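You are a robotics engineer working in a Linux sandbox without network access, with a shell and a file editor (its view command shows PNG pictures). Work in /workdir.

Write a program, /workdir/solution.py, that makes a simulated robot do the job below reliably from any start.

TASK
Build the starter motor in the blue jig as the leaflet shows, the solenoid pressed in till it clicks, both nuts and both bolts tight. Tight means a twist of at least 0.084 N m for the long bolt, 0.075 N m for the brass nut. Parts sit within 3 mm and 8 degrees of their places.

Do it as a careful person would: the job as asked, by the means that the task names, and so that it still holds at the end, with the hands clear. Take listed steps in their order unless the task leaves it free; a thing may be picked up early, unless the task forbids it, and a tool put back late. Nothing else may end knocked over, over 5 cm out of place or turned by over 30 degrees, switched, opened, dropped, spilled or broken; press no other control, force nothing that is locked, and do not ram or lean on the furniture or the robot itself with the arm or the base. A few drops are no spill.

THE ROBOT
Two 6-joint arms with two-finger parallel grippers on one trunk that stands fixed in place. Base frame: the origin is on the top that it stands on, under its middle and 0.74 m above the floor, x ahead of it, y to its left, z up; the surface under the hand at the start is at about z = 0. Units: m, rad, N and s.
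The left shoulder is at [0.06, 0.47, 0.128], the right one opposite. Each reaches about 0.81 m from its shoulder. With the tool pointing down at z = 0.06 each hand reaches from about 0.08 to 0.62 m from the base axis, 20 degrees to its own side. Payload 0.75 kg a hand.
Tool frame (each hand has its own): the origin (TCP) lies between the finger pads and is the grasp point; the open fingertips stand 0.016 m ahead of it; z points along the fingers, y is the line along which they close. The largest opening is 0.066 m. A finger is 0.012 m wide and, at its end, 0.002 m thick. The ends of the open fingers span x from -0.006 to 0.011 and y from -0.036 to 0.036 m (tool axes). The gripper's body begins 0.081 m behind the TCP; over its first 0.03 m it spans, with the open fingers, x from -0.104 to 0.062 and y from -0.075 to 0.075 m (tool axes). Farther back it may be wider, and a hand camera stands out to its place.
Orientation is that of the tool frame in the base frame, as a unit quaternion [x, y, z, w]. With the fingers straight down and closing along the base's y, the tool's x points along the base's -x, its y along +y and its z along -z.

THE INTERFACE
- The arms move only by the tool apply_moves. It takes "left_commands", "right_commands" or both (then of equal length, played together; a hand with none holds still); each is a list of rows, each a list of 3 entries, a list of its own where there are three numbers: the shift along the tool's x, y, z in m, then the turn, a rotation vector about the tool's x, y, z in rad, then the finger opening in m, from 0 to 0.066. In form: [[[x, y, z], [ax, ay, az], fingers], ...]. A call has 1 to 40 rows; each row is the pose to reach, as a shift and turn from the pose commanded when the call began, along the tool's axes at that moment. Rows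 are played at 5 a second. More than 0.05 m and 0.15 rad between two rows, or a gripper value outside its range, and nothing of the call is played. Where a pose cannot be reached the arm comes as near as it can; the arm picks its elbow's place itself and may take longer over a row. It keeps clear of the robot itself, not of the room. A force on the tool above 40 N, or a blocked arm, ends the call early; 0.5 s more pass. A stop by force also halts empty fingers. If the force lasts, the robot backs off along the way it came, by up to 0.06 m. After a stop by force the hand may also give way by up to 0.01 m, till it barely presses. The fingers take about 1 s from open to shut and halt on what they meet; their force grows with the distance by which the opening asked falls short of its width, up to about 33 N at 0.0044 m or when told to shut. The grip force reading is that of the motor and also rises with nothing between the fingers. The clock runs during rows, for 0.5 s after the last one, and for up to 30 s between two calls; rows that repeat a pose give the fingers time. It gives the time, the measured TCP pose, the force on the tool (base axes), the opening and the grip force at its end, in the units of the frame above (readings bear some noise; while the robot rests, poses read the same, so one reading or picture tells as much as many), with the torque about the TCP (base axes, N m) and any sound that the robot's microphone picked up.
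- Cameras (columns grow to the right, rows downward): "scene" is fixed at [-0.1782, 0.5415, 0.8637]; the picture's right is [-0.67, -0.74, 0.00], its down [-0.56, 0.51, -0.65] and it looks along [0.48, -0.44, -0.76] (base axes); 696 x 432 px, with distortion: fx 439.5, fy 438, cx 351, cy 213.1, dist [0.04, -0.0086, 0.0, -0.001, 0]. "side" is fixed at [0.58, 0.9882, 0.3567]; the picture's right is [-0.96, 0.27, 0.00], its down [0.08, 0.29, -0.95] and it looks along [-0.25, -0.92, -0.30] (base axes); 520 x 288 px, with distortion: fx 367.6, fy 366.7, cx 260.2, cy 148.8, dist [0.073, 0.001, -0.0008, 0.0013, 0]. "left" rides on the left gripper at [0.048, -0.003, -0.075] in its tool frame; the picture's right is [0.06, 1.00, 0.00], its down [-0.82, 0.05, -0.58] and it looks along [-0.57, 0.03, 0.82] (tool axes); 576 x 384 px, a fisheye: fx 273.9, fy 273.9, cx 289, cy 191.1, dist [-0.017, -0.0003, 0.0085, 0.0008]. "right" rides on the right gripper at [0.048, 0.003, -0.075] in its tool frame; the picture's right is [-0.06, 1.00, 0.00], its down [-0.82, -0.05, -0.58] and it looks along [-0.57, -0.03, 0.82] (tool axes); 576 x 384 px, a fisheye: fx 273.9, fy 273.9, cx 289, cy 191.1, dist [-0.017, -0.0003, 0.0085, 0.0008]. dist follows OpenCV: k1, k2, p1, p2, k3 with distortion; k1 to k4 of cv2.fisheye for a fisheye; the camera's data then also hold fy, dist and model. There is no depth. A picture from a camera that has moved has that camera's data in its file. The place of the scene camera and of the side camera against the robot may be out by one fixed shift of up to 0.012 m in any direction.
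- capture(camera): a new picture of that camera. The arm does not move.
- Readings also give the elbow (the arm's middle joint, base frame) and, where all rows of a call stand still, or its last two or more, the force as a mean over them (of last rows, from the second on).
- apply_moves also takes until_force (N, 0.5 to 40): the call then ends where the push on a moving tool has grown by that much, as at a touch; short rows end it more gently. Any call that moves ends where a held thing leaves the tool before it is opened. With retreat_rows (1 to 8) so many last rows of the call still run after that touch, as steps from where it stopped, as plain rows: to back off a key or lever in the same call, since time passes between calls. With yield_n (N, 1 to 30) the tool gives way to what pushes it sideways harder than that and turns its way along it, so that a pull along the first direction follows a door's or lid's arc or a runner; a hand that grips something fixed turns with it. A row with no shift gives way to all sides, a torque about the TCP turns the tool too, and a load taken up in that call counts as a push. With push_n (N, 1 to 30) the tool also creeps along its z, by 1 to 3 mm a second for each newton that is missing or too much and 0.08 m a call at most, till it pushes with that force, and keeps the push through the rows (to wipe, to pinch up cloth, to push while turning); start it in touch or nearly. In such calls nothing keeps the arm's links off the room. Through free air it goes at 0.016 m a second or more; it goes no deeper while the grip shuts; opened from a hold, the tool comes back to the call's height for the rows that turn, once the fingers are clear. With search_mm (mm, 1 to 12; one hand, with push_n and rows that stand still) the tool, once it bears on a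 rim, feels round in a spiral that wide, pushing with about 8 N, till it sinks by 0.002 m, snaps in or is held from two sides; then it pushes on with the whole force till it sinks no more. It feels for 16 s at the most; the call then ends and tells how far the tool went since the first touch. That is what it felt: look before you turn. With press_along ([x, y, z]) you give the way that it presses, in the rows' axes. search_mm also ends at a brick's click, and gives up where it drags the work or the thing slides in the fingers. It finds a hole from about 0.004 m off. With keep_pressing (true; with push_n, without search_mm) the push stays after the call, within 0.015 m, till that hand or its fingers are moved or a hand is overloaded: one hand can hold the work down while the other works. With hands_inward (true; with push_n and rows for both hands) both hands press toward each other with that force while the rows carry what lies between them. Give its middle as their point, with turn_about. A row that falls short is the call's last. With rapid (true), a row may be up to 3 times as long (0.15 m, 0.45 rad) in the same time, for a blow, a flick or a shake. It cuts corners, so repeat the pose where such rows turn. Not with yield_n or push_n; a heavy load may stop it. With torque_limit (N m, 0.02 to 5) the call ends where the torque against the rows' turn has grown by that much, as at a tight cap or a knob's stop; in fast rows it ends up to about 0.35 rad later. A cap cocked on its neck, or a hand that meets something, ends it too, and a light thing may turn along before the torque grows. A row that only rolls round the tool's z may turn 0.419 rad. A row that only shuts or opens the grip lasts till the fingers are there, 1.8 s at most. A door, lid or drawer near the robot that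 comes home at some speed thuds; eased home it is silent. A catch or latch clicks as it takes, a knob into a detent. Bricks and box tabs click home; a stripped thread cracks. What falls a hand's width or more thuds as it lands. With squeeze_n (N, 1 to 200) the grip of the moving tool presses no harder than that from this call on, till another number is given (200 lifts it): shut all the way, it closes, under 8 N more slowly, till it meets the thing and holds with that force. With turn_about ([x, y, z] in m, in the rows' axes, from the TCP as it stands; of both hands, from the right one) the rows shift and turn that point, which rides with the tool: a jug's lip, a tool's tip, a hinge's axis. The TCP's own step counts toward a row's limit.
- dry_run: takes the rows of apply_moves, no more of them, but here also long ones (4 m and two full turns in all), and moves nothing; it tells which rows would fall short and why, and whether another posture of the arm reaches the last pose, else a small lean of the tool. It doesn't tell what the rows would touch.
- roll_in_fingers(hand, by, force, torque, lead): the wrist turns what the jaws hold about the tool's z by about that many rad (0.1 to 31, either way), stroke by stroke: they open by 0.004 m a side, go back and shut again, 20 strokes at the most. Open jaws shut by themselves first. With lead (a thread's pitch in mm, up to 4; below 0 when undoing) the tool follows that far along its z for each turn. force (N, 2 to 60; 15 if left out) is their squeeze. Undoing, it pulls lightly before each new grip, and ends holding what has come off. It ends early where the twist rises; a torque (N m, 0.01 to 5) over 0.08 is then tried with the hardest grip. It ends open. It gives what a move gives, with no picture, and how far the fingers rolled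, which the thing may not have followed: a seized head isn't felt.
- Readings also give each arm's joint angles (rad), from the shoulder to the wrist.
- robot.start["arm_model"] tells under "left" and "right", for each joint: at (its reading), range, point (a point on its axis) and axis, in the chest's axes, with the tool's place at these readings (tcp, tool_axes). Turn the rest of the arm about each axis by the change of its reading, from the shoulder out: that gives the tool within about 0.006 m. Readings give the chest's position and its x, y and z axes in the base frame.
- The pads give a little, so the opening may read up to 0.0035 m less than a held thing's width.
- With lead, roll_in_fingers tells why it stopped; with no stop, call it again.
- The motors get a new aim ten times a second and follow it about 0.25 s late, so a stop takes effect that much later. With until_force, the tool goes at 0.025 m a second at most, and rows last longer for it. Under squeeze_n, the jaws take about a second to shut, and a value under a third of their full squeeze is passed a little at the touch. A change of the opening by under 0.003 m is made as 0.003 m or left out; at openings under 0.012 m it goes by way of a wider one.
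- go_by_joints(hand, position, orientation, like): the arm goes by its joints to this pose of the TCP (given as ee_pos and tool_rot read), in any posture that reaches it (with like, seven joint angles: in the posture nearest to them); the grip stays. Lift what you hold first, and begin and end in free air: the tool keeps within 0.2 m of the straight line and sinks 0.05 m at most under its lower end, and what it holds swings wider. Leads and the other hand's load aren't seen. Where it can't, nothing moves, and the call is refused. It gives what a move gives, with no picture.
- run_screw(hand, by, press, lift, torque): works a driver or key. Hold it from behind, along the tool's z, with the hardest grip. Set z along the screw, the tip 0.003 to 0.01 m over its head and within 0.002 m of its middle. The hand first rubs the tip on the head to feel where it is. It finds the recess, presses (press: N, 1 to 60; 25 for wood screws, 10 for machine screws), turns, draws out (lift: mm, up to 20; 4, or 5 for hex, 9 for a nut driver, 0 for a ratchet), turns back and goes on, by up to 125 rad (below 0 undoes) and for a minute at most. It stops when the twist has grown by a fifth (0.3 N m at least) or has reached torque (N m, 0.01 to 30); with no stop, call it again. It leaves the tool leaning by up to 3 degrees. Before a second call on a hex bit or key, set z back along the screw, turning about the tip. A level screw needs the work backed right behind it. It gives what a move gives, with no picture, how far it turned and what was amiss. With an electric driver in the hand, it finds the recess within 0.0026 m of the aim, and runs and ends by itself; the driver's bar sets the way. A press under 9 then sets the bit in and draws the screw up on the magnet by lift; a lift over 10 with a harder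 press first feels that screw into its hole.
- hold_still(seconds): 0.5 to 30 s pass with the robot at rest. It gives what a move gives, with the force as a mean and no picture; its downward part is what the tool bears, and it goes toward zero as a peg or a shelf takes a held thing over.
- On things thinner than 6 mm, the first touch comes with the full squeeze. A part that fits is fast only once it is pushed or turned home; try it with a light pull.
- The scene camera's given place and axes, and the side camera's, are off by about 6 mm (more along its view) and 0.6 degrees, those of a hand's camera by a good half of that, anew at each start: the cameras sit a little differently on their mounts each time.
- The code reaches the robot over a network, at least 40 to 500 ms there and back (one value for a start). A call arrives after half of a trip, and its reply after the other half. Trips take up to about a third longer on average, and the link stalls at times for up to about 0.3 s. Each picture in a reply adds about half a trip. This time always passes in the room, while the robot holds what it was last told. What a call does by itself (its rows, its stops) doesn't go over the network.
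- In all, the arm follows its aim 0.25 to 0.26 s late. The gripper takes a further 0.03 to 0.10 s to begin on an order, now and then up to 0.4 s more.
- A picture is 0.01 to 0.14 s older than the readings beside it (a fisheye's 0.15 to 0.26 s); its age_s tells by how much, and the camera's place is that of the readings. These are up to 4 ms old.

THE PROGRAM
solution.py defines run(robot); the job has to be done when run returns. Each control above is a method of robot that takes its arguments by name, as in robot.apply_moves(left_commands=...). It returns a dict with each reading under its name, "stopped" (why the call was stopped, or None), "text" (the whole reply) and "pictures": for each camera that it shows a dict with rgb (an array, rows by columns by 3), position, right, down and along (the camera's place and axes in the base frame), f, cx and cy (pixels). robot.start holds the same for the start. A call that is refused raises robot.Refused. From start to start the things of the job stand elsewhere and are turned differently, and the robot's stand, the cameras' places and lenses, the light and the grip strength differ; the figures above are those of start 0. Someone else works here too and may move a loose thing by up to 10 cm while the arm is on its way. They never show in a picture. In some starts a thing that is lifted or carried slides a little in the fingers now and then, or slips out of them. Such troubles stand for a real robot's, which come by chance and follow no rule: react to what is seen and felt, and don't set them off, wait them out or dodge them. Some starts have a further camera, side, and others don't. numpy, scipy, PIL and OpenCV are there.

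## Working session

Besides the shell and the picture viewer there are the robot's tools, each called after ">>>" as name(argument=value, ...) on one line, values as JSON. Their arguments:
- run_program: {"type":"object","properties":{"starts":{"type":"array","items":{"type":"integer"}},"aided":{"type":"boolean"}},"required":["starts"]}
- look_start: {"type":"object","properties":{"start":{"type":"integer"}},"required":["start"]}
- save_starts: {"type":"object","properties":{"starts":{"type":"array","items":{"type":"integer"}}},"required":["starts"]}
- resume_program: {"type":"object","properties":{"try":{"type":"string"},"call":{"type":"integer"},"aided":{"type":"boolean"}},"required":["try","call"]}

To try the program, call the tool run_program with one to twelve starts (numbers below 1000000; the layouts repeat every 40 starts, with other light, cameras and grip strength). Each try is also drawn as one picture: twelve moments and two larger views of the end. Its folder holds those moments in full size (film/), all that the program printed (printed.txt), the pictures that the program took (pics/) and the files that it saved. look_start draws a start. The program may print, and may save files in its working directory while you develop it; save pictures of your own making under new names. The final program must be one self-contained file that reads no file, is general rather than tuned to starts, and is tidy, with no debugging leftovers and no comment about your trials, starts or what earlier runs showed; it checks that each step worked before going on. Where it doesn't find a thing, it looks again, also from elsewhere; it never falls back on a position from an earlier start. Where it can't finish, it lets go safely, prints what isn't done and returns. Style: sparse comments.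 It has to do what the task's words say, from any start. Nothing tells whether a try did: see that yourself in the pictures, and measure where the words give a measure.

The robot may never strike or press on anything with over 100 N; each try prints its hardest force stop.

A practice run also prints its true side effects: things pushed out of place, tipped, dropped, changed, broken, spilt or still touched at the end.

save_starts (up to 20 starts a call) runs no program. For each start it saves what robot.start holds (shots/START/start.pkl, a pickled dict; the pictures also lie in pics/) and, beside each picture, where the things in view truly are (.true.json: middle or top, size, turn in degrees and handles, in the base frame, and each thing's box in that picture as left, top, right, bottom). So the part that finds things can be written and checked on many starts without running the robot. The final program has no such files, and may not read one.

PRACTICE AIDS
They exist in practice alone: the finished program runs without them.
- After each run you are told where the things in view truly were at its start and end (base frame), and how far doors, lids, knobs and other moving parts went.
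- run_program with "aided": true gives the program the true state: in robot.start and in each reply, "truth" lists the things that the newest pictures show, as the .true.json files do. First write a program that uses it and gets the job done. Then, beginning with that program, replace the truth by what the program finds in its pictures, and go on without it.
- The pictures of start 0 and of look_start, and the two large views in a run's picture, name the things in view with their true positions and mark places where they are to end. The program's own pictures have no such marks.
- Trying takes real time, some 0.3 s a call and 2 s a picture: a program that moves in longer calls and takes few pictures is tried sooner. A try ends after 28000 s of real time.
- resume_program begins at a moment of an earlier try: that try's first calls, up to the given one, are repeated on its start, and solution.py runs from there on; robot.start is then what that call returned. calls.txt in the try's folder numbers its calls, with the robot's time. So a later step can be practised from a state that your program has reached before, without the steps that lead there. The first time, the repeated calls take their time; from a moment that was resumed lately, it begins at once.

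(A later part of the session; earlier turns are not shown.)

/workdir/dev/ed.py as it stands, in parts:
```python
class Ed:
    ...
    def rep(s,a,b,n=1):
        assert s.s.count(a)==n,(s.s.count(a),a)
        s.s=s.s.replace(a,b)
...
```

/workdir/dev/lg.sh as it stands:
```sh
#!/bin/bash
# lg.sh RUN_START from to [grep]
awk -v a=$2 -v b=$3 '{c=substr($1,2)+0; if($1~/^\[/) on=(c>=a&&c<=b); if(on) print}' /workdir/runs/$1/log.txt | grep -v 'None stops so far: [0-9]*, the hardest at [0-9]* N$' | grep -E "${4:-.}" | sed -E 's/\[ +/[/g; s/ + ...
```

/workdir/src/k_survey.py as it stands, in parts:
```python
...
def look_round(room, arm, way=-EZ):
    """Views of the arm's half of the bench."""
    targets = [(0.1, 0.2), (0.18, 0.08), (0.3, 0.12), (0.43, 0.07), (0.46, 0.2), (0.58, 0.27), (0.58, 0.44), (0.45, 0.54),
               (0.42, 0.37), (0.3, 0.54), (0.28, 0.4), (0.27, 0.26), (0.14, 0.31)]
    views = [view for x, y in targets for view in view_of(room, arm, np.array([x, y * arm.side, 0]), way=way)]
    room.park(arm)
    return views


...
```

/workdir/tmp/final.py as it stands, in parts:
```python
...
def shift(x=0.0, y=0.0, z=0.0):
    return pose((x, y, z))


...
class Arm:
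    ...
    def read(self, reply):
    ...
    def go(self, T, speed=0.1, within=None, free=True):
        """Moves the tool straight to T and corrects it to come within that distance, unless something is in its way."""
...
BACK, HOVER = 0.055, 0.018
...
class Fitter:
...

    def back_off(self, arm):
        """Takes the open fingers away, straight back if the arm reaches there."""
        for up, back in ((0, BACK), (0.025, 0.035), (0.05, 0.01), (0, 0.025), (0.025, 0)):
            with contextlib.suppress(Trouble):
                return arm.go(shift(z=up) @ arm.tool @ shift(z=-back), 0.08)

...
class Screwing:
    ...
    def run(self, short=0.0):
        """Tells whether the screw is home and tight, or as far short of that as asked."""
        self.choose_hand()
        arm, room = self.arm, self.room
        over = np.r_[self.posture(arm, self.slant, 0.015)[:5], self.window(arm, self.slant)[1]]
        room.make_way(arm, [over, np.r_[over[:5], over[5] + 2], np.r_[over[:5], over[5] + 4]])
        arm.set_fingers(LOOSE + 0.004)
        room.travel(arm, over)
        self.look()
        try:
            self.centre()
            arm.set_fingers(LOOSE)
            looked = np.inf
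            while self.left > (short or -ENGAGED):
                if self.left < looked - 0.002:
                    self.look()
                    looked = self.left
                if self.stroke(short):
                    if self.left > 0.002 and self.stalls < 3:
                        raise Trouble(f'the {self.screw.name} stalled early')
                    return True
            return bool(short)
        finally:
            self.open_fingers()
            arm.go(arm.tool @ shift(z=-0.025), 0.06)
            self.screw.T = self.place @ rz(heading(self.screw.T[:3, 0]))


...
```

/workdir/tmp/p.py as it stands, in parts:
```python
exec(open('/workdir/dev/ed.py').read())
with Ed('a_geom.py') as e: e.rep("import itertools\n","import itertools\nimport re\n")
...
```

```bash
cd /workdir; W=200 dev/lg.sh 064_start215 1042 1378 | grep -v "study\|lower\|ear \|head " | head -150
```

```text
[1042 1406s] inspect cover [1.1 0.7 0.8 -0.3 -0.6 0.1] 0.58 0.57
[1042 1406s] TRUTH [('nose casting', [0.323, -0.045, 0.079], -91.0, 0), ('brush cover', [0.324, -0.031, 0.22], -90.0, 0)]
[1042 1406s] CHECKPOINT place bolt rss 351 1042 real 1697 wait 1397 cpu 150
[1042 1406s] plan right [np.int64(8), np.int64(1)] True -0.81 -0.80 [0. 20.]
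[1045 1411s] locate bolt [0. 0.6 0. ] [-0.3 0. 3.6] tool [0. -0.1 -0.1 -0. -0.1 0. ] 0.57
[1047 1412s] locate bolt [-0.4 0.3 -0.2] [-0.5 0.1 2.4] tool [-0.1 -0.3 -0.2 0. -0.1 -0. ] 0.57
[1049 1415s] at grasp [-0.5 -0.7 0.3 -0. 0.1 0.3] [5.1 3.2 -1.8]
[1051 1417s] gap 10.10 10.40 31.20 [1.2 -0.1 0.6 0.1 -0. 0.1]
[1053 1419s] held bolt [1.1 -0.2 1.9 -0.1 -0.5 0.4] 0.52 0.52 0.00 
[1053 1419s] insert -0.00 [0. 6.]
[1054 1420s] route True 34 tilt 0.32 [0.5 0.1 1.6 0.5 0.9 -1. ] [0.9 0.3 0.7 0.2 1.4 -0.4] 0.31
[1058 1424s] held bolt [0.7 -0.9 0.4 -0.3 -0.2 -0. ] 0.71 0.71 0.00 
[1060 1428s] over bolt [0.3 -0.5 0.2 -0.3 -0.1 -0.4] 0.70 0.66 0.59 [('est-true', array([0.7, -0.5, 1.7]), 0, 0.4)]
[1060 1428s] gate [1.3 0.8 9.2] [-0.2 0.4 -1. ]
[1067 1435s] held bolt [0.4 -0.7 0.2 -0.2 -0.1 0. ] 0.69 0.69 0.00 
[1069 1439s] over bolt [-0.7 1.3 0.2 0.6 0.3 -0.6] 0.67 0.59 0.61 [('est-true', array([0.8, 0.1, 0.9]), 1, 1.2)]
[1069 1439s] gate [-2.8 2.9 0.3] [0.8 0.2 -0.9]
[1072 1441s] held bolt [0.5 -1. 0. -0.4 -0.2 -0. ] 0.70 0.69 -0.00 
[1074 1448s] over bolt [-0.2 0.3 -0.3 -0.1 -0.1 -0.5] 0.69 0.62 0.58 [('est-true', array([1. , -0.2, -0.5]), 1, 0.4)]
[1074 1448s] gate [-0.5 0.3 -2. ] [-0. 0. -0.6]
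[1088 1467s] thread 1.45 4.75 0.93 1.15
[1088 1467s] thread -1.55 5.50 0.92 1.59
[1088 1467s] thread -0.05 5.00 0.85 1.39
[1088 1467s] thread -0.05 5.25 0.97 1.65
[1088 1467s] gate [-0.6 0.4 2.3] [0.6 0.2 -0.3]
[1101 1480s] thread 3.45 5.75 0.95 1.42
[1101 1480s] thread 0.70 4.50 0.89 0.96
[1101 1480s] thread 0.20 5.75 0.91 1.34
[1101 1480s] thread -0.05 4.75 0.94 0.94
[1101 1480s] gate [-0.1 -6.1 -2.8] [-2.5 -0.1 0.8]
[1108 1487s] thread -0.55 4.00 0.87 1.36
[1108 1487s] thread -5.05 4.00 0.97 1.35
[1108 1487s] thread 0.20 4.00 0.77 1.38
[1108 1487s] thread 0.20 3.75 0.99 1.44
[1108 1487s] gate [-1.6 6.9 0.7] [3.1 0.4 0.2]
[1114 1492s] thread 5.20 4.75 0.95 1.52
[1114 1492s] thread 0.95 3.25 0.89 1.12
[1114 1492s] thread 0.70 5.25 0.88 1.52
[1114 1492s] thread -0.05 3.00 0.96 1.08
[1114 1492s] gate [1.3 -7.3 0.5] [-3.6 -0.7 -0.4]
[1119 1496s] thread -3.05 5.00 0.80 0.71
[1119 1496s] thread -0.30 5.00 0.84 0.71
[1119 1496s] gauge 4.01
[1119 1496s] caught 4.01 [0. 0.]
[1124 1501s] thread 3.20 3.75 0.87 1.16
[1124 1501s] thread -2.05 4.75 0.96 1.35
[1124 1501s] thread 0.45 3.50 0.73 0.97
[1124 1501s] thread -0.05 4.50 1.00 1.36
[1124 1501s] gate [-4.6 5.8 1.5] [2.7 2.1 -0.2]
[1131 1508s] thread 4.20 6.25 0.95 1.14
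[1131 1508s] thread -2.55 5.75 0.89 0.94
[1131 1508s] thread 0.45 6.25 0.80 0.95
[1131 1508s] thread -0.05 5.50 0.99 1.02
[1131 1508s] gate [5.9 -8.6 1. ] [-3.9 -2.5 0.1]
[1136 1513s] thread 2.95 4.75 0.87 0.97
[1136 1513s] thread 6.20 5.25 0.96 1.00
[1136 1513s] thread 0.20 4.50 0.92 0.79
[1136 1513s] thread 1.20 5.25 0.93 1.04
[1136 1513s] gate [-0.9 -6.3 0.5] [-3.2 0.5 0. ]
[1144 1520s] thread -8.05 4.00 0.98 0.99
[1144 1520s] thread 0.45 3.75 0.98 1.24
[1144 1520s] gauge 3.03
[1144 1520s] caught 3.03 [0. 0.]
[1149 1525s] thread 5.95 5.25 0.96 1.46
[1149 1525s] thread 4.20 3.75 0.87 1.02
[1149 1525s] thread 0.20 5.25 0.94 1.52
[1149 1525s] thread 0.20 3.75 0.90 0.77
[1149 1525s] gate [-2.4 -5.2 0.5] [-2. 1.6 0. ]
[1155 1530s] thread 0.70 4.75 0.88 1.30
[1155 1530s] thread -4.80 3.75 0.96 1.14
[1155 1530s] thread 0.20 4.50 0.75 1.18
[1155 1530s] thread 0.70 3.00 1.00 1.20
[1155 1530s] gate [-1.3 6.6 0.7] [2.9 0.6 0.3]
[1163 1538s] thread 3.45 5.25 0.98 1.48
[1163 1538s] thread -1.05 5.25 0.85 1.23
[1163 1538s] thread 0.45 5.50 0.90 1.41
[1163 1538s] thread -0.05 5.00 0.95 1.25
[1163 1538s] gate [0.4 -6.8 0.6] [-2.8 -0.3 -0.4]
[1172 1545s] thread -0.55 3.25 0.83 1.17
[1172 1545s] thread -0.05 3.25 0.84 1.17
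[1172 1545s] gauge 4.32
[1172 1545s] caught 4.32 [0.7 0.1]
[1177 1550s] thread -1.30 5.25 0.88 0.67
[1177 1550s] thread 1.95 5.25 0.96 1.00
[1177 1550s] thread -0.30 5.00 0.94 0.69
[1177 1550s] thread 4.95 5.25 0.92 0.97
[1177 1550s] gate [5.3 -9.4 0.6] [-4.2 -2. -0.1]
[1185 1557s] thread 5.45 5.25 0.96 0.99
[1185 1557s] thread 0.95 4.25 0.87 0.93
[1185 1557s] thread 1.45 5.25 0.90 1.03
[1185 1557s] thread -0.30 4.25 0.95 0.72
[1185 1557s] gate [0.4 -7.2 -0.6] [-4.3 -1. 0.3]
[1193 1564s] thread 2.45 5.50 0.90 1.28
[1193 1564s] thread 4.70 5.25 0.95 1.03
[1193 1564s] thread 0.45 5.25 0.94 1.18
[1193 1564s] thread 1.20 5.25 0.92 1.07
[1193 1564s] gate [-1.1 -6.1 -0.4] [-3.4 -0. 0. ]
[1205 1574s] thread 5.20 5.25 0.95 0.99
[1205 1574s] thread 0.95 5.00 0.93 1.04
[1205 1574s] gauge 5.42
[1205 1574s] caught 5.42 [-0.9 -0.5]
[1210 1579s] thread 3.45 5.25 0.97 0.89
[1210 1579s] thread -8.80 5.50 0.86 0.49
[1210 1579s] thread -8.80 4.75 0.72 0.46
[1210 1579s] thread -1.80 5.50 1.00 1.03
[1210 1579s] gate [8.5 0.7 1.5] [0.2 -3.9 0.2]
[1217 1586s] thread 0.20 5.25 0.89 1.28
[1217 1586s] thread -0.80 5.25 0.96 0.99
[1217 1586s] thread -0.05 5.25 0.87 1.27
[1217 1586s] thread -0.05 5.25 0.97 1.00
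[1217 1586s] gate [0. 0.1 -0.2] [0.3 0. -0.3]
[1225 1592s] thread -5.05 4.00 0.98 0.79
[1225 1592s] thread -0.30 4.75 0.98 0.85
[1225 1592s] gauge 3.38
[1225 1592s] caught 3.38 [0.4 -0.6]
[1230 1597s] thread 5.70 5.25 0.96 1.54
[1230 1597s] thread 2.70 4.00 0.87 0.99
[1230 1597s] thread 0.20 5.50 0.92 1.61
[1230 1597s] thread 0.20 4.00 0.93 1.01
[1230 1597s] gate [-0.4 -5.8 -0.1] [-2.1 0.4 0.6]
[1235 1602s] thread 1.45 4.50 0.88 1.25
[1235 1602s] thread -0.55 5.25 0.95 0.94
[1235 1602s] thread 0.45 4.00 0.83 1.23
[1235 1602s] thread 5.45 5.25 0.98 0.97
[1235 1602s] gate [0.3 -6. 1.1] [-2.3 0.5 -0. ]
[1243 1610s] thread -1.05 5.00 0.98 1.01
[1243 1610s] thread -0.55 5.25 0.83 0.91
[1243 1610s] thread -0.05 5.00 0.98 1.01
[1243 1610s] thread 0.20 5.00 0.82 0.91
[1243 1610s] gate [-2.1 3.8 1.6] [1.1 0.2 -0.6]
[1252 1617s] thread -1.30 4.25 0.85 0.94
[1252 1617s] thread -0.05 4.25 0.86 0.96
[1252 1617s] gauge 3.79
[1252 1617s] down [1.5 2.9 3.8 0.7 -0.6 -0.8]
[1257 1621s] inspect bolt [-0.2 -0.5 3.4 -0.8 -0.5 0.3] 0.51 0.50
[1265 1631s] inspect bolt [2.9 3.3 2.5 1.2 -1.7 -32.2] 0.65 0.65
[1265 1631s] plan left [np.int64(0), np.int64(0)] True -1.00 -1.00 [0. 20.]
[1269 1639s] locate bolt [1.8 -3.4 -0.2] [0.3 -0.9 0.6] tool [-0.4 -0.3 -1.2 0.3 -0. -0.3] 0.64
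[1275 1644s] locate bolt [-0.1 1.2 0.6] [0.1 0. 2.8] tool [0.1 -0.1 1. 0. -0.1 -0. ] 0.64
[1276 1646s] at grasp [-0.5 -0.2 -0.5 0.1 0.1 -0. ] [-3.3 6.4 -1.7]
[1278 1648s] gap 10.00 10.40 31.10 [-1.7 0.6 -0.3 -0.2 -0.2 0.1]
[1280 1651s] held bolt [1.4 -2.6 0. -1. -0.3 0.6] 0.57 0.61 0.04 [-15.2 -1.8 2.6 -0.8 2.8 0.7]
[1280 1651s] insert -0.00 [0. 6.]
[1281 1658s] route True 4 tilt 0.81 [-1. 0.4 0.8 -0.2 1.1 0.4] [-1. 0.4 0.7 -0.1 1.2 0.2] 0.01
[1284 1660s] held bolt [1. 0.4 -0. 0.2 -0.2 -0.2] 0.62 0.63 0.02 
[1286 1667s] over bolt [-6.3 0.9 0.2 0.5 2.6 -0.6] 0.56 0.69 0.64 [('est-true', array([0.2, -1.7, -2. ]), 3, 3.3)]
[1286 1667s] gate [-4.7 -1. 4.8] [1.7 4.8 -0.7]
[1290 1671s] held bolt [0.5 0.2 0.2 0.1 -0.1 -0.1] 0.60 0.54 -0.06 
[1292 1676s] over bolt [-2.2 0.2 0.3 0.1 1. -0.2] 0.59 0.67 0.53 [('est-true', array([-0.8, -0.3, -0.8]), 2, 1.6)]
[1292 1676s] gate [-1.3 0.6 -0.1] [-0. 1.5 -0.1]
```

```bash
cd /workdir; grep -n "^BACK\|BACK, \|BACK =" src/h_plan.py | head -3; cat > tmp/e1.py <<'EOF'
exec(open('/workdir/dev/ed.py').read())
with Ed('i_skills.py') as e:
    e.rep("def back_off(self, arm):","def back_off(self, arm, far=BACK):")
    e.rep("((0, BACK), (0.025, 0.035), (0.05, 0.01), (0, 0.025), (0.025, 0))","((0, far), (0.025, 0.7 * far), (0.05, 0.01), (0, far / 2), (0.025, 0))")
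with Ed('j_screws.py') as e:
    e.rep("            arm.go(arm.tool @ shift(z=-0.025), 0.06)\n","            self.fitter.back_off(arm, 0.025)\n")
with Ed('k_survey.py') as e:
    e.rep("(0.27, 0.26), (0.14, 0.31)]","(0.27, 0.26), (0.19, 0.38), (0.14, 0.3)]")
EOF
python3 tmp/e1.py; python3 dev/final.py tmp/final.py; cat dev/final.py | head -60
```

```text
5:BACK, HOVER = 0.055, 0.018
unused method Job snug
undefined []
long lines [(449, 161), (1184, 137), (1512, 137), (1668, 140), (2307, 142), (2314, 147), (2325, 150), (2504, 136)]
2875 lines
import glob,ast,re,sys,collections
text=''.join(open(f).read() for f in sorted(glob.glob('/workdir/src/*.py')))
lines=[l for l in text.split('\n') if not re.match(r'\s*(log\(|checkpoint\(|dev_trouble\(|Dev\.tried|thing\.note = )',l)]
text='\n'.join(lines)
for a,b in [("""                except Trouble as trouble:
                    if not arm.held:""","""                except Trouble:
                    if not arm.held:"""),
 ("            sights = self.study(views, {thing: [views[0].tool, grip]}, seat.socket)\n","            self.study(views, {thing: [views[0].tool, grip]}, seat.socket)\n"),
 ("        sights = self.fitter.study([View(self.arm)], {self.screw","        sights = self.fitter.study([View(self.arm)], {self.screw"),
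 ("""        self.gap, self.force, self.torque = float(get('finger_gap')), get('wrist_force'), get('torque')
        self.squeeze = float(get('grip_force'))
""","        self.gap = float(get('finger_gap'))\n")]:
    assert text.count(a)==1,a
    text=text.replace(a,b)
tree=ast.parse(text); out=sys.argv[1] if len(sys.argv)>1 else '/workdir/solution.py'
open(out,'w').write(text)
# checks
loads=collections.Counter(n.id for n in ast.walk(tree) if isinstance(n,ast.Name) and isinstance(n.ctx,ast.Load))
attrs=collections.Counter(n.attr for n in ast.walk(tree) if isinstance(n,ast.Attribute) and isinstance(n.ctx,ast.Load))
for n in tree.body:
    names=[n.name] if isinstance(n,(ast.FunctionDef,ast.ClassDef)) else [x.id for x in ast.walk(n) if isinstance(x,ast.Name) and isinstance(x.ctx,ast.Store)] if isinstance(n,ast.Assign) else [(a.asname or a.name) for a in n.names] if isinstance(n,(ast.Import,ast.ImportFrom)) else []
    for x in names:
        if not loads[x] and not x.startswith('make_') and x!='run': print('unused global',x)
for f in ast.walk(tree):
    if isinstance(f,ast.ClassDef):
        for m in f.body:
            if isinstance(m,ast.FunctionDef) and not attrs[m.name] and not m.name.startswith('__'): print('unused method',f.name,m.name)
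    if isinstance(f,ast.FunctionDef):
        L={n.id for n in ast.walk(f) if isinstance(n,ast.Name) and isinstance(n.ctx,ast.Load)}
        S={n.id for n in ast.walk(f) if isinstance(n,ast.Name) and isinstance(n.ctx,ast.Store)}|{a.arg for a in f.args.args}|{n.name for n in ast.walk(f) if isinstance(n,ast.ExceptHandler) and n.name}
        for x in S-L-{'_','self'}: print('unused local',f.name,x)
for x in {n.attr for n in ast.walk(tree) if isinstance(n,ast.Attribute) and isinstance(n.ctx,ast.Store)}:
    if not attrs[x]: print('unused attr',x)
import builtins
g={}; exec(compile(text,'s','exec'),g)
allstores={n.id for n in ast.walk(tree) if isinstance(n,ast.Name) and isinstance(n.ctx,ast.Store)}|{a.arg for n in ast.walk(tree) if isinstance(n,ast.arguments) for a in [*n.args,*n.kwonlyargs,*filter(None,[n.vararg,n.kwarg])]}|{n.name for n in ast.walk(tree) if isinstance(n,(ast.FunctionDef,ast.ExceptHandler))}
print('undefined',[x for x in loads if x not in g and x not in allstores and not hasattr(builtins,x)])
print('long lines',[(i+1,len(l)) for i,l in enumerate(text.split('\n')) if len(l)>135]); print(len(text.split('\n')),'lines')
```

```bash
cd /workdir; cat src/h_plan.py src/g_look.py
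```

```text
# ---------------------------------------------------------------- choosing grasps

BACK, HOVER = 0.055, 0.018
AZIMUTHS = np.arange(0, 360, 15)
TILTS = (0, 10, 20, 30, 40, 50, 60, 75, 90)
PICKING = ((0, 0.02, 0), (0, 0.012, 0.2), (0, 0.007, 0.6), (0.002, 0.012, 1.0), (0.002, 0.007, 1.4), (0.005, 0.012, 1.8))


class Pinch:
    """A band of a part (mm), from where the fingertips end, to close on along its y turned by one of these angles."""

    def __init__(self, end, back, width, at=(0, 0), angles=AZIMUTHS, tilt=90, cost=0.0):
        self.end, self.length, self.width = shift(*np.r_[at, end] * MM) @ ry(np.pi * (back < end)), abs(back - end) * MM, width * MM
        self.angles, self.tilt, self.cost, self.flips = angles, tilt, cost, (0, np.pi) if any(at) else (0,)

    def tool(self, tilt, flip):
        along = np.clip(self.length / 2, 0.003, 0.008)
        height = along * np.cos(tilt) + PAD_HALF * abs(np.sin(tilt))
        return self.end @ shift(z=height) @ rz(flip) @ ry(tilt) @ DOWN @ shift(-PAD, 0, along - TIP)


class Part:
    def __init__(self, weight, pinches, keyed=False, stands=True):
        self.weight, self.keyed, self.stands = weight, keyed, stands
        kinds = [(pinch, tilt, flip) for pinch in pinches for flip in pinch.flips
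                 for tilt in sorted({*TILTS, *np.negative(TILTS)}) if abs(tilt) <= pinch.tilt]
        self.pinches = [kind[0] for kind in kinds]
        self.picking = [way for way in PICKING if way[0] < pinches[0].length - 0.0035]
        self.tools = spin(2, AZIMUTHS * DEG)[:, None] @ [pinch.tool(tilt * DEG, flip) for pinch, tilt, flip in kinds]
        self.widths = np.tile([pinch.width for pinch in self.pinches], (len(AZIMUTHS), 1))
        self.merit = np.array([np.where(np.isin(AZIMUTHS, pinch.angles), -pinch.cost - abs(tilt) / 50, -np.inf)
                               for pinch, tilt, _ in kinds]).T


SIXTHS, ASKEW = range(0, 360, 60), range(15, 360, 30)
PARTS = {
    'nose': Part(3, [Pinch(55, 66.6, 18.3, (0, 39.6), [270], 50), Pinch(55, 66.6, 6.1, (0, 33.5), range(45, 136, 15), 50, 0.3),
                     Pinch(11, 0, 49.4, tilt=50)], keyed=True),
    'pinion': Part(2, [Pinch(63, 76, 25.8), Pinch(42, 56, 39.2, cost=0.5), Pinch(50, 36, 39.2, tilt=60)]),
    'ring': Part(0.5, [Pinch(14, 25, 60, tilt=60), Pinch(11, 0, 60, tilt=60)]),
    'carrier': Part(1, [Pinch(67.7, 76, 32.1, (-7.6, 0), [90, 210, 330], 50), Pinch(56, 65, 43.8, cost=0.5), Pinch(42, 26, 11, tilt=60)],
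                    stands=False),
    'planet': Part(0.2, [Pinch(4, 12, 18, tilt=60)]),
    'bearing': Part(0.3, [Pinch(3, 10.5, 21, tilt=40)]),
    'armature': Part(4, [Pinch(91, 107, 27.8), Pinch(52, 70, 44.4, cost=0.5)], stands=False),
    'barrel': Part(5.7, [Pinch(73, 90, 2.5, (0, 31.3), tilt=50)]),
    'plunger': Part(1.3, [Pinch(29, 44, 21.8)]),
    'solenoid': Part(6, [Pinch(47, 63, 53), Pinch(38, 54, 53, cost=0.1)], keyed=True),
    'brushes': Part(0.5, [Pinch(3, 11.6, 55.6, angles=[45, 135, 225, 315], tilt=50)], keyed=True),
    'cover': Part(0.7, [Pinch(27, 37.5, 20.2, tilt=50)], keyed=True),
    'nut': Part(0.1, [Pinch(3, 9, 12.8, angles=SIXTHS, tilt=50), Pinch(3, 9, 12.8, angles=ASKEW, tilt=50, cost=0.5),
                      Pinch(5, -1, 16.6, tilt=50)]),
    'bolt': Part(0.2, [Pinch(127.5, 134, 10.4, angles=SIXTHS, tilt=50), Pinch(127.5, 134, 10.4, angles=ASKEW, tilt=50, cost=0.5)],
                 stands=False),
}


LIFT = 0.03
REGRASP = 1.5
ANCHORS = [(0.19, 0), *[(x, side * y) for x, y in ((0.2, 0.16), (0.36, 0.2), (0.32, 0.34), (0.46, 0.1), (0.48, 0.33))
                        for side in (1, -1)]]


class Seat:
    """Where a part goes, in mm on another one: the heights at which to line it up, and how far it may slide home alone."""

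    def __init__(self, name, on, place, gates, drop=0, slop=2.5, through=None, hides=()):
        self.name, self.place, self.gates = name, np.array(place) * MM, np.array(gates) * MM
        self.slop, self.hides, self.names = slop * MM, hides, (on, through or on)
        self.ways = [(height * MM, 0.006, height / 12) for height in np.linspace(0, drop, drop // 3 + 1)]
        self.on = self.socket = self.thing = self.screwing = None
        self.yaw, self.catches = 0.0, 0

    def find_in(self, room):
        self.on, self.socket = (room.named(name)[0] for name in self.names)

    def at(self, height):
        """The part's pose at this height over the seat; high up, it is in line with the ear that it has to enter."""
        T = upright(self.on.T) @ pose(self.place)
        if self.socket is not self.on:
            share = np.clip((height - 0.045) / 0.055, 0, 1)
            T = T @ between(EZ, unit(apply(inv(T), self.ear) * (share, share, 1)))
        return T @ shift(z=height) @ rz(self.yaw)

    @property
    def ear(self):
        return apply(self.socket.T, (*self.place[:2], 0.015))


def reachable(arm, tools, rise, load=0.0):
    """How easily the arm reaches these tool poses and those behind and above them: 0 at best, -inf if not at all."""
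    poses = np.array([tools, tools @ shift(z=-BACK), shift(z=rise) @ tools])
    q, plinth = arm.solve(poses), (*arm.shoulder[:2, 3], 0.045)
    reach, strain = slack(q).min(0), np.maximum(moment(q[0], load) - arm.ease, 0)
    away = (np.linalg.norm(apply(poses, HAND_BALLS[:, :3]) - plinth, axis=-1) - HAND_BALLS[:, 3]).min((0, -1))
    ease = np.minimum(reach / 0.25 - 1, 0) - 0.5 * strain ** 2 - np.maximum(0.13 - away, 0) / 0.008
    return np.where((reach > 0.03) & (np.abs(q - q[0]).max((0, -1)) < 0.9), ease, -np.inf)


def rate(room, arm, tools, widths, rise, ways, skip=(), wanted=True, least=0.0003, load=0.0):
    """Rates tool poses, each with the best of the (height, spare opening, cost) ways that leave the hand room."""
    score = np.where(wanted, reachable(arm, tools, rise, load), -np.inf)
    roomy, chosen = np.full(score.shape, -np.inf), np.zeros((*score.shape, 2))
    for height, spare, cost in ways:
        for width in np.unique(widths):
            k = np.isfinite(score) & (widths == width) & (roomy < -cost)
            if k.any():
                free = np.full(k.sum(), 0.004)
                for back in (0, 0.015, 0.035, BACK):
                    live = free > least
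                    if live.any():
                        q = arm.solve(shift(z=height) @ tools[k][live] @ shift(z=-back))
                        free[live] = np.minimum(free[live], room.clearance(
                            arm, q, min(width + spare, OPEN), 0.004, skip, np.zeros((0, 4)), load=False))
                merit = np.where(free > least, free / 0.004 - 1 - cost, -np.inf)
                chosen[k] = np.where((merit > roomy[k])[:, None], (height, spare), chosen[k])
                roomy[k] = np.maximum(roomy[k], merit)
    return score + roomy, chosen


def has_room(room, arm, tool, width, ways):
    return np.isfinite(rate(room, arm, tool[None], np.array([width]), 0.01, ways, least=-0.001)[0][0])


def swing(thing, T, tools):
    """The cost of the part's weight turning it about the fingers' closing line."""
    lever = apply(T, thing.shape.centre) - (tools @ (PAD, 0, 0.01, 1))[..., :3]
    return (PARTS[thing.name].weight * (np.cross(lever, EZ) * tools[..., :3, 1]).sum(-1) / 0.06) ** 2


def roll_of(q):
    return q[..., 5] - q[..., 0]


def free_spots(room, thing, attitude):
    """Places on the bench with room for the part in this attitude, from one side to the other."""
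    radius = np.linalg.norm(apply(attitude, thing.shape.skin)[:, :2], axis=1).max()
    grid = np.stack(np.meshgrid(np.arange(0.14, 0.6, 0.01), np.arange(-0.45, 0.46, 0.01)), -1).reshape(-1, 2)
    taken = np.concatenate([apply(t.T, t.shape.skin[:400])[:, :2] for t in room.things if t is not thing])
    free = np.minimum(cKDTree(taken).query(grid)[0],
                      (np.linalg.norm(grid[:, None] - room.posts[:, :2], axis=-1) - room.posts[:, 3]).min(1)) - radius
    merit = np.where(free > 0.015, np.minimum(free, 0.07), -1) - 0.35 * np.linalg.norm(grid - np.array(ANCHORS)[:, None], axis=-1)
    return thinned(grid[merit.argmax(1)], 0.05)


class Plan:
    """The ways to bring a part to its seat: at once, or by setting it down to take it anew."""

    def __init__(self, room, thing, seat):
        self.room, self.thing, self.seat, self.part = room, thing, seat, PARTS[thing.name]
        for arm in room.arms:
            arm.forget()
        seat.yaw, self.lift = 0.0, room.lift(thing)
        self.seats = np.array([rate(room, arm, seat.at(0) @ self.part.tools, self.part.widths, seat.gates[0] + HOVER, seat.ways,
                                    [thing], np.isfinite(self.part.merit) | (not self.part.keyed), load=0.8 * self.part.weight)[0]
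                               for arm in room.arms])
        self.seat_rolls = np.array([roll_of(arm.solve(seat.at(0) @ self.part.tools)) for arm in room.arms])
        self.rests, self.up = None, next((-arm.grip[2, :3] for arm in room.arms if arm.held is thing), thing.T[2, :3])

    def grasps(self, T, lift=LIFT, wanted=True, least=0.0003):
        """Rates every grasp of both arms for the part at this pose."""
        part, was = self.part, self.thing.T
        self.thing.T, held = T, [arm.held for arm in self.room.arms]
        for arm in self.room.arms:
            arm.held = None
        scores, ways = zip(*(rate(self.room, arm, T @ part.tools, part.widths, lift, part.picking,
                                  wanted=np.isfinite(part.merit) & wanted, least=least, load=part.weight) for arm in self.room.arms))
        for arm, thing in zip(self.room.arms, held):
            arm.held = thing
        self.thing.T = was
        return np.array(scores) - swing(self.thing, T, T @ part.tools), np.array(ways)

    def straight_in(self, T):
        """Rates every grasp for the way from this pose to the seat."""
        rolls = np.array([roll_of(arm.solve(T @ self.part.tools)) for arm in self.room.arms])
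        if self.part.keyed:
            return self.part.merit + self.seats - 0.04 * (rolls - self.seat_rolls) ** 2
        return self.part.merit + (self.seats[:, None] - 0.04 * (rolls[:, :, None] - self.seat_rolls[:, None]) ** 2).max(2)

    def lay_out(self):
        """Lists poses in which to set the part down, and rates grasps there by reach alone."""
        thing, part, shape = self.thing, self.part, self.thing.shape
        attitudes = [shape.resting(EZ)] * part.stands
        for up in (self.up, unit(self.up * [1, 1, 0] + 1e-3 * EX)):
            rest = shape.resting(up)
            if 1 < lean_of(rest) < 2.4 and len(attitudes) == part.stands:
                attitudes.append(rest)
        self.rests, tables = [], []
        for rest in attitudes:
            tools = rest @ part.tools
            lowest = np.array([[(hand_points(width + 0.012)[0] @ T[2, :3]).min() + T[2, 3] for T, width in zip(*row)]
                               for row in zip(tools, part.widths)])
            k = np.isfinite(part.merit) & (lowest > -0.003) & (tools[..., 2, 3] - HAND * tools[..., 2, 2] > LINK_RADIUS)
            for spot in free_spots(self.room, thing, rest):
                for yaw in np.arange(12) * np.pi / 6:
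                    T, table = shift(*spot) @ rz(yaw), np.full((2, *k.shape), -np.inf, 'f4')
                    table[:, k] = [reachable(arm, T @ tools[k], LIFT, part.weight) for arm in self.room.arms] - swing(thing, rest, tools[k])
                    self.rests.append(T @ rest)
                    tables.append(table)
        self.rests, self.tables = np.array(self.rests), np.array(tables)
        self.checked = np.zeros(len(tables), bool)
        self.last_leg = np.array([(table + self.straight_in(T)).max() for T, table in zip(self.rests, tables)])

    def best_rest(self, arrival):
        """The best pose to set the part down in, given the rating of the way to each; with its rating."""
        if self.rests is None:
            self.lay_out()
        for _ in range(40):
            onward = (self.tables + self.last_leg[:, None, None, None]).max(0) + self.part.merit - REGRASP
            score = arrival() + np.maximum(self.last_leg, (self.tables + onward).max((1, 2, 3))) - REGRASP
            n = score.argmax()
            if self.checked[n] or not np.isfinite(score[n]):
                return n, score[n]
            self.tables[n], self.checked[n] = self.grasps(self.rests[n], LIFT, np.isfinite(self.tables[n]).any(0))[0], True
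            self.last_leg[n] = (self.tables[n] + self.straight_in(self.rests[n])).max()
        score = np.where(self.checked, score, -np.inf)
        return score.argmax(), score.max()

    def pick(self, failed):
        """The arm, the grasp, its (height, spare opening), and whether it leads straight to the seat."""
        picks, ways = self.grasps(self.thing.T, self.lift)
        if not np.isfinite(picks).any():
            picks, ways = self.grasps(self.thing.T, self.lift, least=-0.002)
        turns = self.part.tools[..., :3, :3]
        for arm, k in failed:
            picks[self.room.arms.index(arm)] -= 0.1 + 0.7 * np.exp(4 * ((turns * turns[k]).sum((-1, -2)) - 3))
        if self.up[2] < -0.7:
            slanted = picks.max(0) - 9 * (turns[..., 2, 2] > 0.8)
            self.up = unit(turns[np.unravel_index(slanted.argmax(), slanted.shape)][:, 2] * [-1, -1, 0] + 1e-3 * EX)
        score, direct = picks + self.straight_in(self.thing.T), True
        if score.max() < -REGRASP - 1 and np.isfinite(picks).any():
            n, worth = self.best_rest(lambda: (self.tables + picks + self.part.merit).max((1, 2, 3)))
            if worth > score.max():
                score, direct = picks + self.part.merit + self.tables[n], False
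        if not np.isfinite(score.max()):
            self.thing.lost = True
            raise Trouble(f'no grasp was found for the {self.thing.name}')
        side, *k = np.unravel_index(score.argmax(), score.shape)
        log('plan', self.room.arms[side].name, k, direct, score.max(), self.part.merit[tuple(k)], ways[side][tuple(k)] / MM)
        return self.room.arms[side], tuple(k), ways[side][tuple(k)], direct

    def reach_with(self, arm, goals, rise, ways):
        """Rates these poses of the held part for the grip that the arm has on it."""
        tools = goals @ inv(arm.grip)
        score, chosen = rate(self.room, arm, tools, np.full(len(goals), arm.width), rise, ways, load=0.8 * arm.load)
        return score - 0.04 * (roll_of(arm.solve(tools)) - roll_of(arm.q)) ** 2, chosen

    def way_in(self, arm):
        """Turns the seat to suit the present grip; gives the (height, spare opening) to let go at, if it can be reached."""
        seat = self.seat
        seat.yaw = 0.0
        yaws = np.zeros(1) if self.part.keyed else np.arange(48) * np.pi / 24
        score, ways = self.reach_with(arm, seat.at(0) @ spin(2, yaws), seat.gates[0] + HOVER, seat.ways)
        log('insert', score.max(), ways[score.argmax()] / MM)
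        seat.yaw = yaws[score.argmax()]
        return tuple(ways[score.argmax()]) if np.isfinite(score.max()) else None

    def goal_on_bench(self, arm):
        """Where to set the held part down, and how; if it can't be brought to rest, it is lowered as it is held."""
        if self.rests is None:
            self.lay_out()
        ways = [(0, 0.012, 0), (0, 0.006, 0.3), (0.004, 0.006, 1.5)]
        goals, (arrival, chosen) = self.rests, self.reach_with(arm, self.rests, LIFT, ways)
        n, worth = self.best_rest(lambda: arrival)
        if not np.isfinite(arrival).any():
            shape, held = self.thing.shape, pose(axes=arm.part[:3, :3])
            held[:3, 3] = -np.r_[apply(held, shape.middle)[:2], apply(held, shape.skin)[:, 2].min()]
            goals = np.concatenate([shift(*spot) @ spin(2, AZIMUTHS * DEG) @ held for spot in free_spots(self.room, self.thing, held)])
            arrival, chosen = self.reach_with(arm, goals, LIFT, [*ways, (0.01, 0.006, 3), (0.02, 0.006, 5)])
        n = n if np.isfinite(worth) else arrival.argmax()
        log('rest', worth, tw(goals[n]), arrival[n], self.checked.sum())
        if not np.isfinite(arrival[n]):
            raise Trouble(f'no place was found to set the {self.thing.name} down')
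        return goals[n], chosen[n]


# ---------------------------------------------------------------- looking with the hands' cameras

def fingers_at(chain, gap):
    return [(shape_of(name), [*chain, shift(y=side * gap / 2)]) for name, side in (('fingerp', 1), ('fingerm', -1))]


class View:
    """A picture from a hand's camera, with the true pose of that hand still to be fitted."""

    def __init__(self, arm, doubt=1.0):
        self.arm, self.picture = arm, arm.picture()
        self.q, self.gap = arm.q, arm.gap
        if arm.sighted is not None:
            doubt *= min(1.0, 0.35 + 2 * np.abs(arm.q - arm.sighted).max())
        self.tool = Guess(arm.tool, min(0.0022 * doubt, 0.0075), 0.012 * doubt, (0, 0, -0.03))
        self.camera = [self.tool, arm.mount]
        for shape, chain in fingers_at([inv(arm.mount)], self.gap):
            for solid in shape.solids:
                rim = apply(Sight.product(chain), np.concatenate([edge[0] for edge in solid.edges(4)]) * MM)
                rim = rim[unit(rim)[:, 2] > 0.15]
                if len(rim) > 2:
                    hull = cv2.convexHull(self.picture.pixels(rim).astype(np.int32))
                    cv2.fillConvexPoly(self.picture.blocked, hull, 1)
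                    cv2.polylines(self.picture.blocked, [hull], True, 1, 7)


def screens_before(eye, solid, solids):
    """The solids, each a shape with a chain, that may hide a part of this one."""
    def cone(shape, chain):
        ray = apply(Sight.product(chain), shape.middle) - eye
        return unit(ray), np.arcsin(min(1, shape.radius / norm(ray))), norm(ray)

    way, width, far = cone(*solid)
    found = []
    for other in solids:
        ray, spread, away = cone(*other)
        if other is not solid and way @ ray > np.cos(width + spread) and away - other[0].radius < far + solid[0].radius:
            found.append((away, other))
    return [other for _, other in sorted(found, key=lambda entry: entry[0])]


def sights_of(room, views, things, chains=None):
    """Sights of these things in these views; chains gives the poses of those being fitted."""
    chains, sights = chains or {}, []
    tools = {arm: arm.tool for arm in room.arms} | {view.arm: view.tool for view in views}
    chains = {arm.held: [tools[arm], arm.grip] for arm in room.arms if arm.held} | chains
    solids = {t: (t.shape, chains.get(t, [t.T])) for t in [*room.things, *things]
              if t in chains or not (t.covered or t.lost or t.name == 'leaflet')}
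    for view in views:
        eye, other = Sight.product(view.camera), room.other(view.arm)
        hand = [*fingers_at([tools[other]], other.gap), (shape_of('palm'), [tools[other]])]
        for thing in things:
            shape, chain = solids[thing]
            middle = apply(inv(eye) @ Sight.product(chain), shape.middle)
            if norm(middle) < 0.42 and unit(middle)[2] > 0.4 - shape.radius / norm(middle):
                screens = screens_before(eye[:3, 3], solids[thing], [*solids.values(), *hand])
                trust = 0.15 if thing is view.arm.held and shape is shape_of('bolt') else min(1, 0.2 / norm(middle)) ** 2
                sights.append(Sight(view.picture, view.camera, shape, chain, screens, trust))
                sights[-1].thing, sights[-1].view = thing, view
    return sights


def agreement(sights, thing=None, view=None):
    """The share of the expected edges that the pictures show."""
    chosen = [s for s in sights if thing in (None, s.thing) and view in (None, s.view) and len(s.k) >= 8]
    return sum(s.match() * len(s.k) for s in chosen) / max(1, sum(len(s.k) for s in chosen))


def support(sights):
    """The edges that are there, less a share of all that are expected."""
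    return sum(s.trust * (s.match() - 0.3) * len(s.k) / (s.k[-1] + 1) for s in sights if len(s.k) >= 8)


def thread_offset(view, T, inside):
    """Finds the bright thread of a bolt near T; gives the way across the view (x, y of T) and the offset, or zeros."""
    M = inv(Sight.product(view.camera)) @ T
    side = unit(np.cross(EZ, inv(M)[:3, 3]))
    u, z = np.arange(-14, 14.1, 0.25), np.r_[4.5:16:0.5, 18.5:25:0.5]
    pixels = view.picture.pixels(apply(M, (u[:, None] * side + z[:, None, None] * EZ) * MM))
    tone = np.sqrt(cv2.remap(view.picture.rgb, pixels.astype('f4'), None, cv2.INTER_CUBIC).min(-1).astype('f4'))
    slope = ndimage.gaussian_filter1d(tone, 2, order=1)
    slope = slope / (np.abs(slope) + 0.5)
    thread, shank = (rows.mean(0)[:, None] - rows.mean(0) for rows in (slope[z < 17], slope[z > 17]))
    step = np.maximum(ndimage.uniform_filter1d(tone[(12 < z) & (z < 17)].mean(0) - tone[z > 17].mean(0), 18), 0)
    score = thread - 0.35 * np.maximum(shank, 0) + 0.6 * np.tanh(np.interp((u[:, None] + u) / 2, u, step) / 3)
    score -= 0.0005 * (u[:, None] + u) ** 2 + 0.06 * (u - u[:, None] - 5) ** 2
    left, right = u[list(np.unravel_index(score.argmax(), score.shape))]
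    # The side that faces the inside mirrors the dark barrel, so only the other edge can be trusted.
    inward = side @ unit(apply(inv(T), inside) * [1, 1, 0])
    middle = left + 2.7 if inward > 0.5 else right - 2.7 if inward < -0.5 else (left + right) / 2
    log('  thread', middle, right - left, inward, score.max())
    return np.r_[side[:2], middle * MM] * (score.max() > 0.3)


def viewpoints(arm, target, distances, rises, above=0.25):
    """Postures whose camera shows the target above the picture's middle, with the ways they look."""
    grid = np.meshgrid(np.arange(24) * np.pi / 12, np.array(rises) * DEG, distances, [0, np.pi])
    azimuth, rise, distance, roll = (a.ravel() for a in grid)
    frames = spin(2, azimuth) @ spin(1, np.pi / 2 + rise)
    frames[:, :3, 3] = target - distance[:, None] * frames[:, :3, 2]
    q = arm.solve(frames @ spin(2, roll - np.pi / 2) @ rx(-above) @ inv(arm.mount))
    keep = slack(q) > 0.08
    return q[keep], frames[keep]


def calibrate_mount(arm):
    """Fits the camera's place on the hand to the fingers that it sees."""
    mount, sights = Guess(arm.mount, 0.002, 0.005), []
    for opening in (OPEN, 0.02):
        arm.set_fingers(opening)
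        picture = arm.picture()
        picture.blocked[300:] = 1
        sights += [Sight(picture, [mount], *finger) for finger in fingers_at([], arm.gap)]
    hunt(sights, mount)
    fit(sights, [mount], (2.5, 1.5, 1, 0.7))
    arm.mount = mount.T
    arm.set_fingers(OPEN)


def blue_spot(picture, camera):
    """The middle of the largest patch of the jig's blue on the bench, and its area."""
    x, y = np.meshgrid(np.arange(0.1, 0.52, 0.004), np.arange(-0.35, 0.35, 0.004))
    points = np.stack([x, y, np.full(x.shape, 0.03)], -1)
    pixels = picture.pixels(apply(inv(camera), points))
    r, g, b = np.moveaxis(cv2.remap(picture.rgb, pixels.astype('f4'), None, cv2.INTER_LINEAR) + 4.0, -1, 0)
    blue = ndimage.binary_opening(picture.shows(pixels) & (b > 1.45 * r) & (b > 1.25 * g), iterations=2)
    patches, count = ndimage.label(ndimage.binary_closing(blue, iterations=4))
    if not count:
        return None, 0
    patch = patches == np.bincount(patches[patches > 0]).argmax()
    return points[patch].mean(0), patch.sum() * 0.004 ** 2


def fit_jig(picture):
    """The jig as the picture shows it, with the share of its edges that agree."""
    place, area = blue_spot(picture, picture.given)
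    if area < 0.008:
        return 0, None
    jig = Guess(shift(*place[:2]) @ rz(-np.pi / 2), (0.025, 0.025, 0.005), (0.005, 0.005, 0.08))
    sights = [Sight(picture, [picture.given], shape_of('jig'), [jig])]
    hunt(sights, jig, 12000)
    fit(sights, [jig])
    log('jig', sights[0].match(), jig.T[:3, 3] / MM)
    return sights[0].match(), Thing('jig', shift(*jig.T[:2, 3]) @ rz(heading(jig.T[:3, 0])))


def find_jig(room):
    """Finds the jig in the scene camera or, where that leaves doubt, from the hands."""
    finds = [fit_jig(room.scene()), fit_jig(Picture(room.robot.start['pictures']['scene']))]
    for arm in room.arms:
        if max(match for match, _ in finds) < 0.4:
            q, _ = viewpoints(arm, np.array([0.3, 0, 0]), [0.38], [60, 75])
            room.travel(arm, q[np.abs(q - arm.q).max(1).argmin()])
            finds.append(fit_jig(arm.picture()))
            room.park(arm)
    match, jig = max(finds, key=lambda find: find[0])
    if match < 0.25:
        raise Trouble("the jig wasn't found")
    return jig


def calibrate_arm(room, arm, jig, views):
    """Learns the arm's errors from four more views of the jig, in postures as unlike as can be."""
    q, _ = viewpoints(arm, jig.middle, [0.24, 0.3], [45, 60, 75, 88])
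    q = q[(room.clearance(arm, q, OPEN, 0.04) > 0.03) & (slack(q) > 0.15)]
    tried, before = [], len(views)
    while len(views) < before + 4:
        if len(tried) == 10 or not len(q):
            raise Trouble(f"the {arm.name} camera doesn't make out the jig")
        novelty = np.linalg.norm((q[:, None] - tried) * [1, 2, 2, 1, 1, 0.4], axis=-1).min(1) if tried else -np.abs(q - arm.q).max(1)
        tried.append(q[novelty.argmax()])
        room.travel(arm, tried[-1])
        view = View(arm, 2.5 if len(views) > before else 4)
        sights = sights_of(room, [view], [jig])
        hunt(sights, view.tool, 8000)
        fit(sights, [view.tool], (6, 4, 2.5, 1.5, 1, 0.7))
        if agreement(sights) > 0.35:
            views.append(view)
            room.learn(views)
```

```bash
cd /workdir; awk 'length>132 {print NR": "$0}' tmp/final.py; grep -n "def make_nut" -A8 dev/models.tpl
```

```text
449:     return Shape([Turned(BRASS, [(0, 0), (8.4, 0), (8.4, 0.2), (6, 2.5), (0, 2.6)]), hexagon(BRASS, 12.5, 1, 9.1), tube(CUT, 4.1, 0, 9.1)], 0.8, 0.4, rough=0.25)
1057:     pad = [(x, y, z) for x in np.linspace(PAD - PAD_HALF, PAD + PAD_HALF, 5) for y in (0, 0.003) for z in TIP - np.arange(3) * 0.0035]
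1184:             T[:, :3, :3] = Rotation.from_rotvec(unit(np.cross(up, EZ)) * np.arccos(np.clip(up[:, 2:], -1, 1))).as_matrix() @ T[:, :3, :3]
1460:         novelty = np.linalg.norm((q[:, None] - tried) * [1, 2, 2, 1, 1, 0.4], axis=-1).min(1) if tried else -np.abs(q - arm.q).max(1)
1512:     'carrier': Part(1, [Pinch(67.7, 76, 32.1, (-7.6, 0), [90, 210, 330], 50), Pinch(56, 65, 43.8, cost=0.5), Pinch(42, 26, 11, tilt=60)],
1638:                                   wanted=np.isfinite(part.merit) & wanted, least=least, load=part.weight) for arm in self.room.arms))
1668:                     table[:, k] = [reachable(arm, T @ tools[k], LIFT, part.weight) for arm in self.room.arms] - swing(thing, rest, tools[k])
1737:             goals = np.concatenate([shift(*spot) @ spin(2, AZIMUTHS * DEG) @ held for spot in free_spots(self.room, self.thing, held)])
2307:         self.tones = cv2.transform(np.log(cv2.resize(picture.rgb, None, fx=0.5, fy=0.5, interpolation=cv2.INTER_AREA) + np.float32(6)), TONES)
2314:         for *centre, radius in np.r_[room.posts + (0, 0, 0, 0.003), room.balls(other, other.q), room.balls(view.arm, view.q)[:len(UPPER_ARM) + 3]]:
2325:             sums = cv2.resize(cv2.GaussianBlur(cv2.resize(sums, None, fx=0.25, fy=0.25, interpolation=cv2.INTER_AREA), (0, 0), 3.5), None, fx=4, fy=4)
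2504:             hopes[:, cKDTree(apply(thing.T, thing.shape.skin)[:, :2]).query(volume.sites[:, :2])[0] < 0.004 * (thing.name in PARTS)] = 0
130:def make_nut():
131-    return Shape([Turned(BRASS, [(0, 0), («u2=8.43», 0), («u2», «0.23»), (6, «2.48»), (0, 2.6)]), hexagon(BRASS, «12.52», 1, «u1=9.05»), tube(CUT, «4.12», 0, «u1»)], 0.8, 0.4, rough=0.25)
132-
133-
134-def make_bolt():
135-    return Shape([tube(STEEL, «2.55», 0, «w0=125.4»), tube(STEEL, «6.74», «w0», «w0» + 1.5), hexagon(STEEL, «10.4», «w0» + 1.5, 134)], 1, 0.5)
136-
137-
138-def make_head():
```

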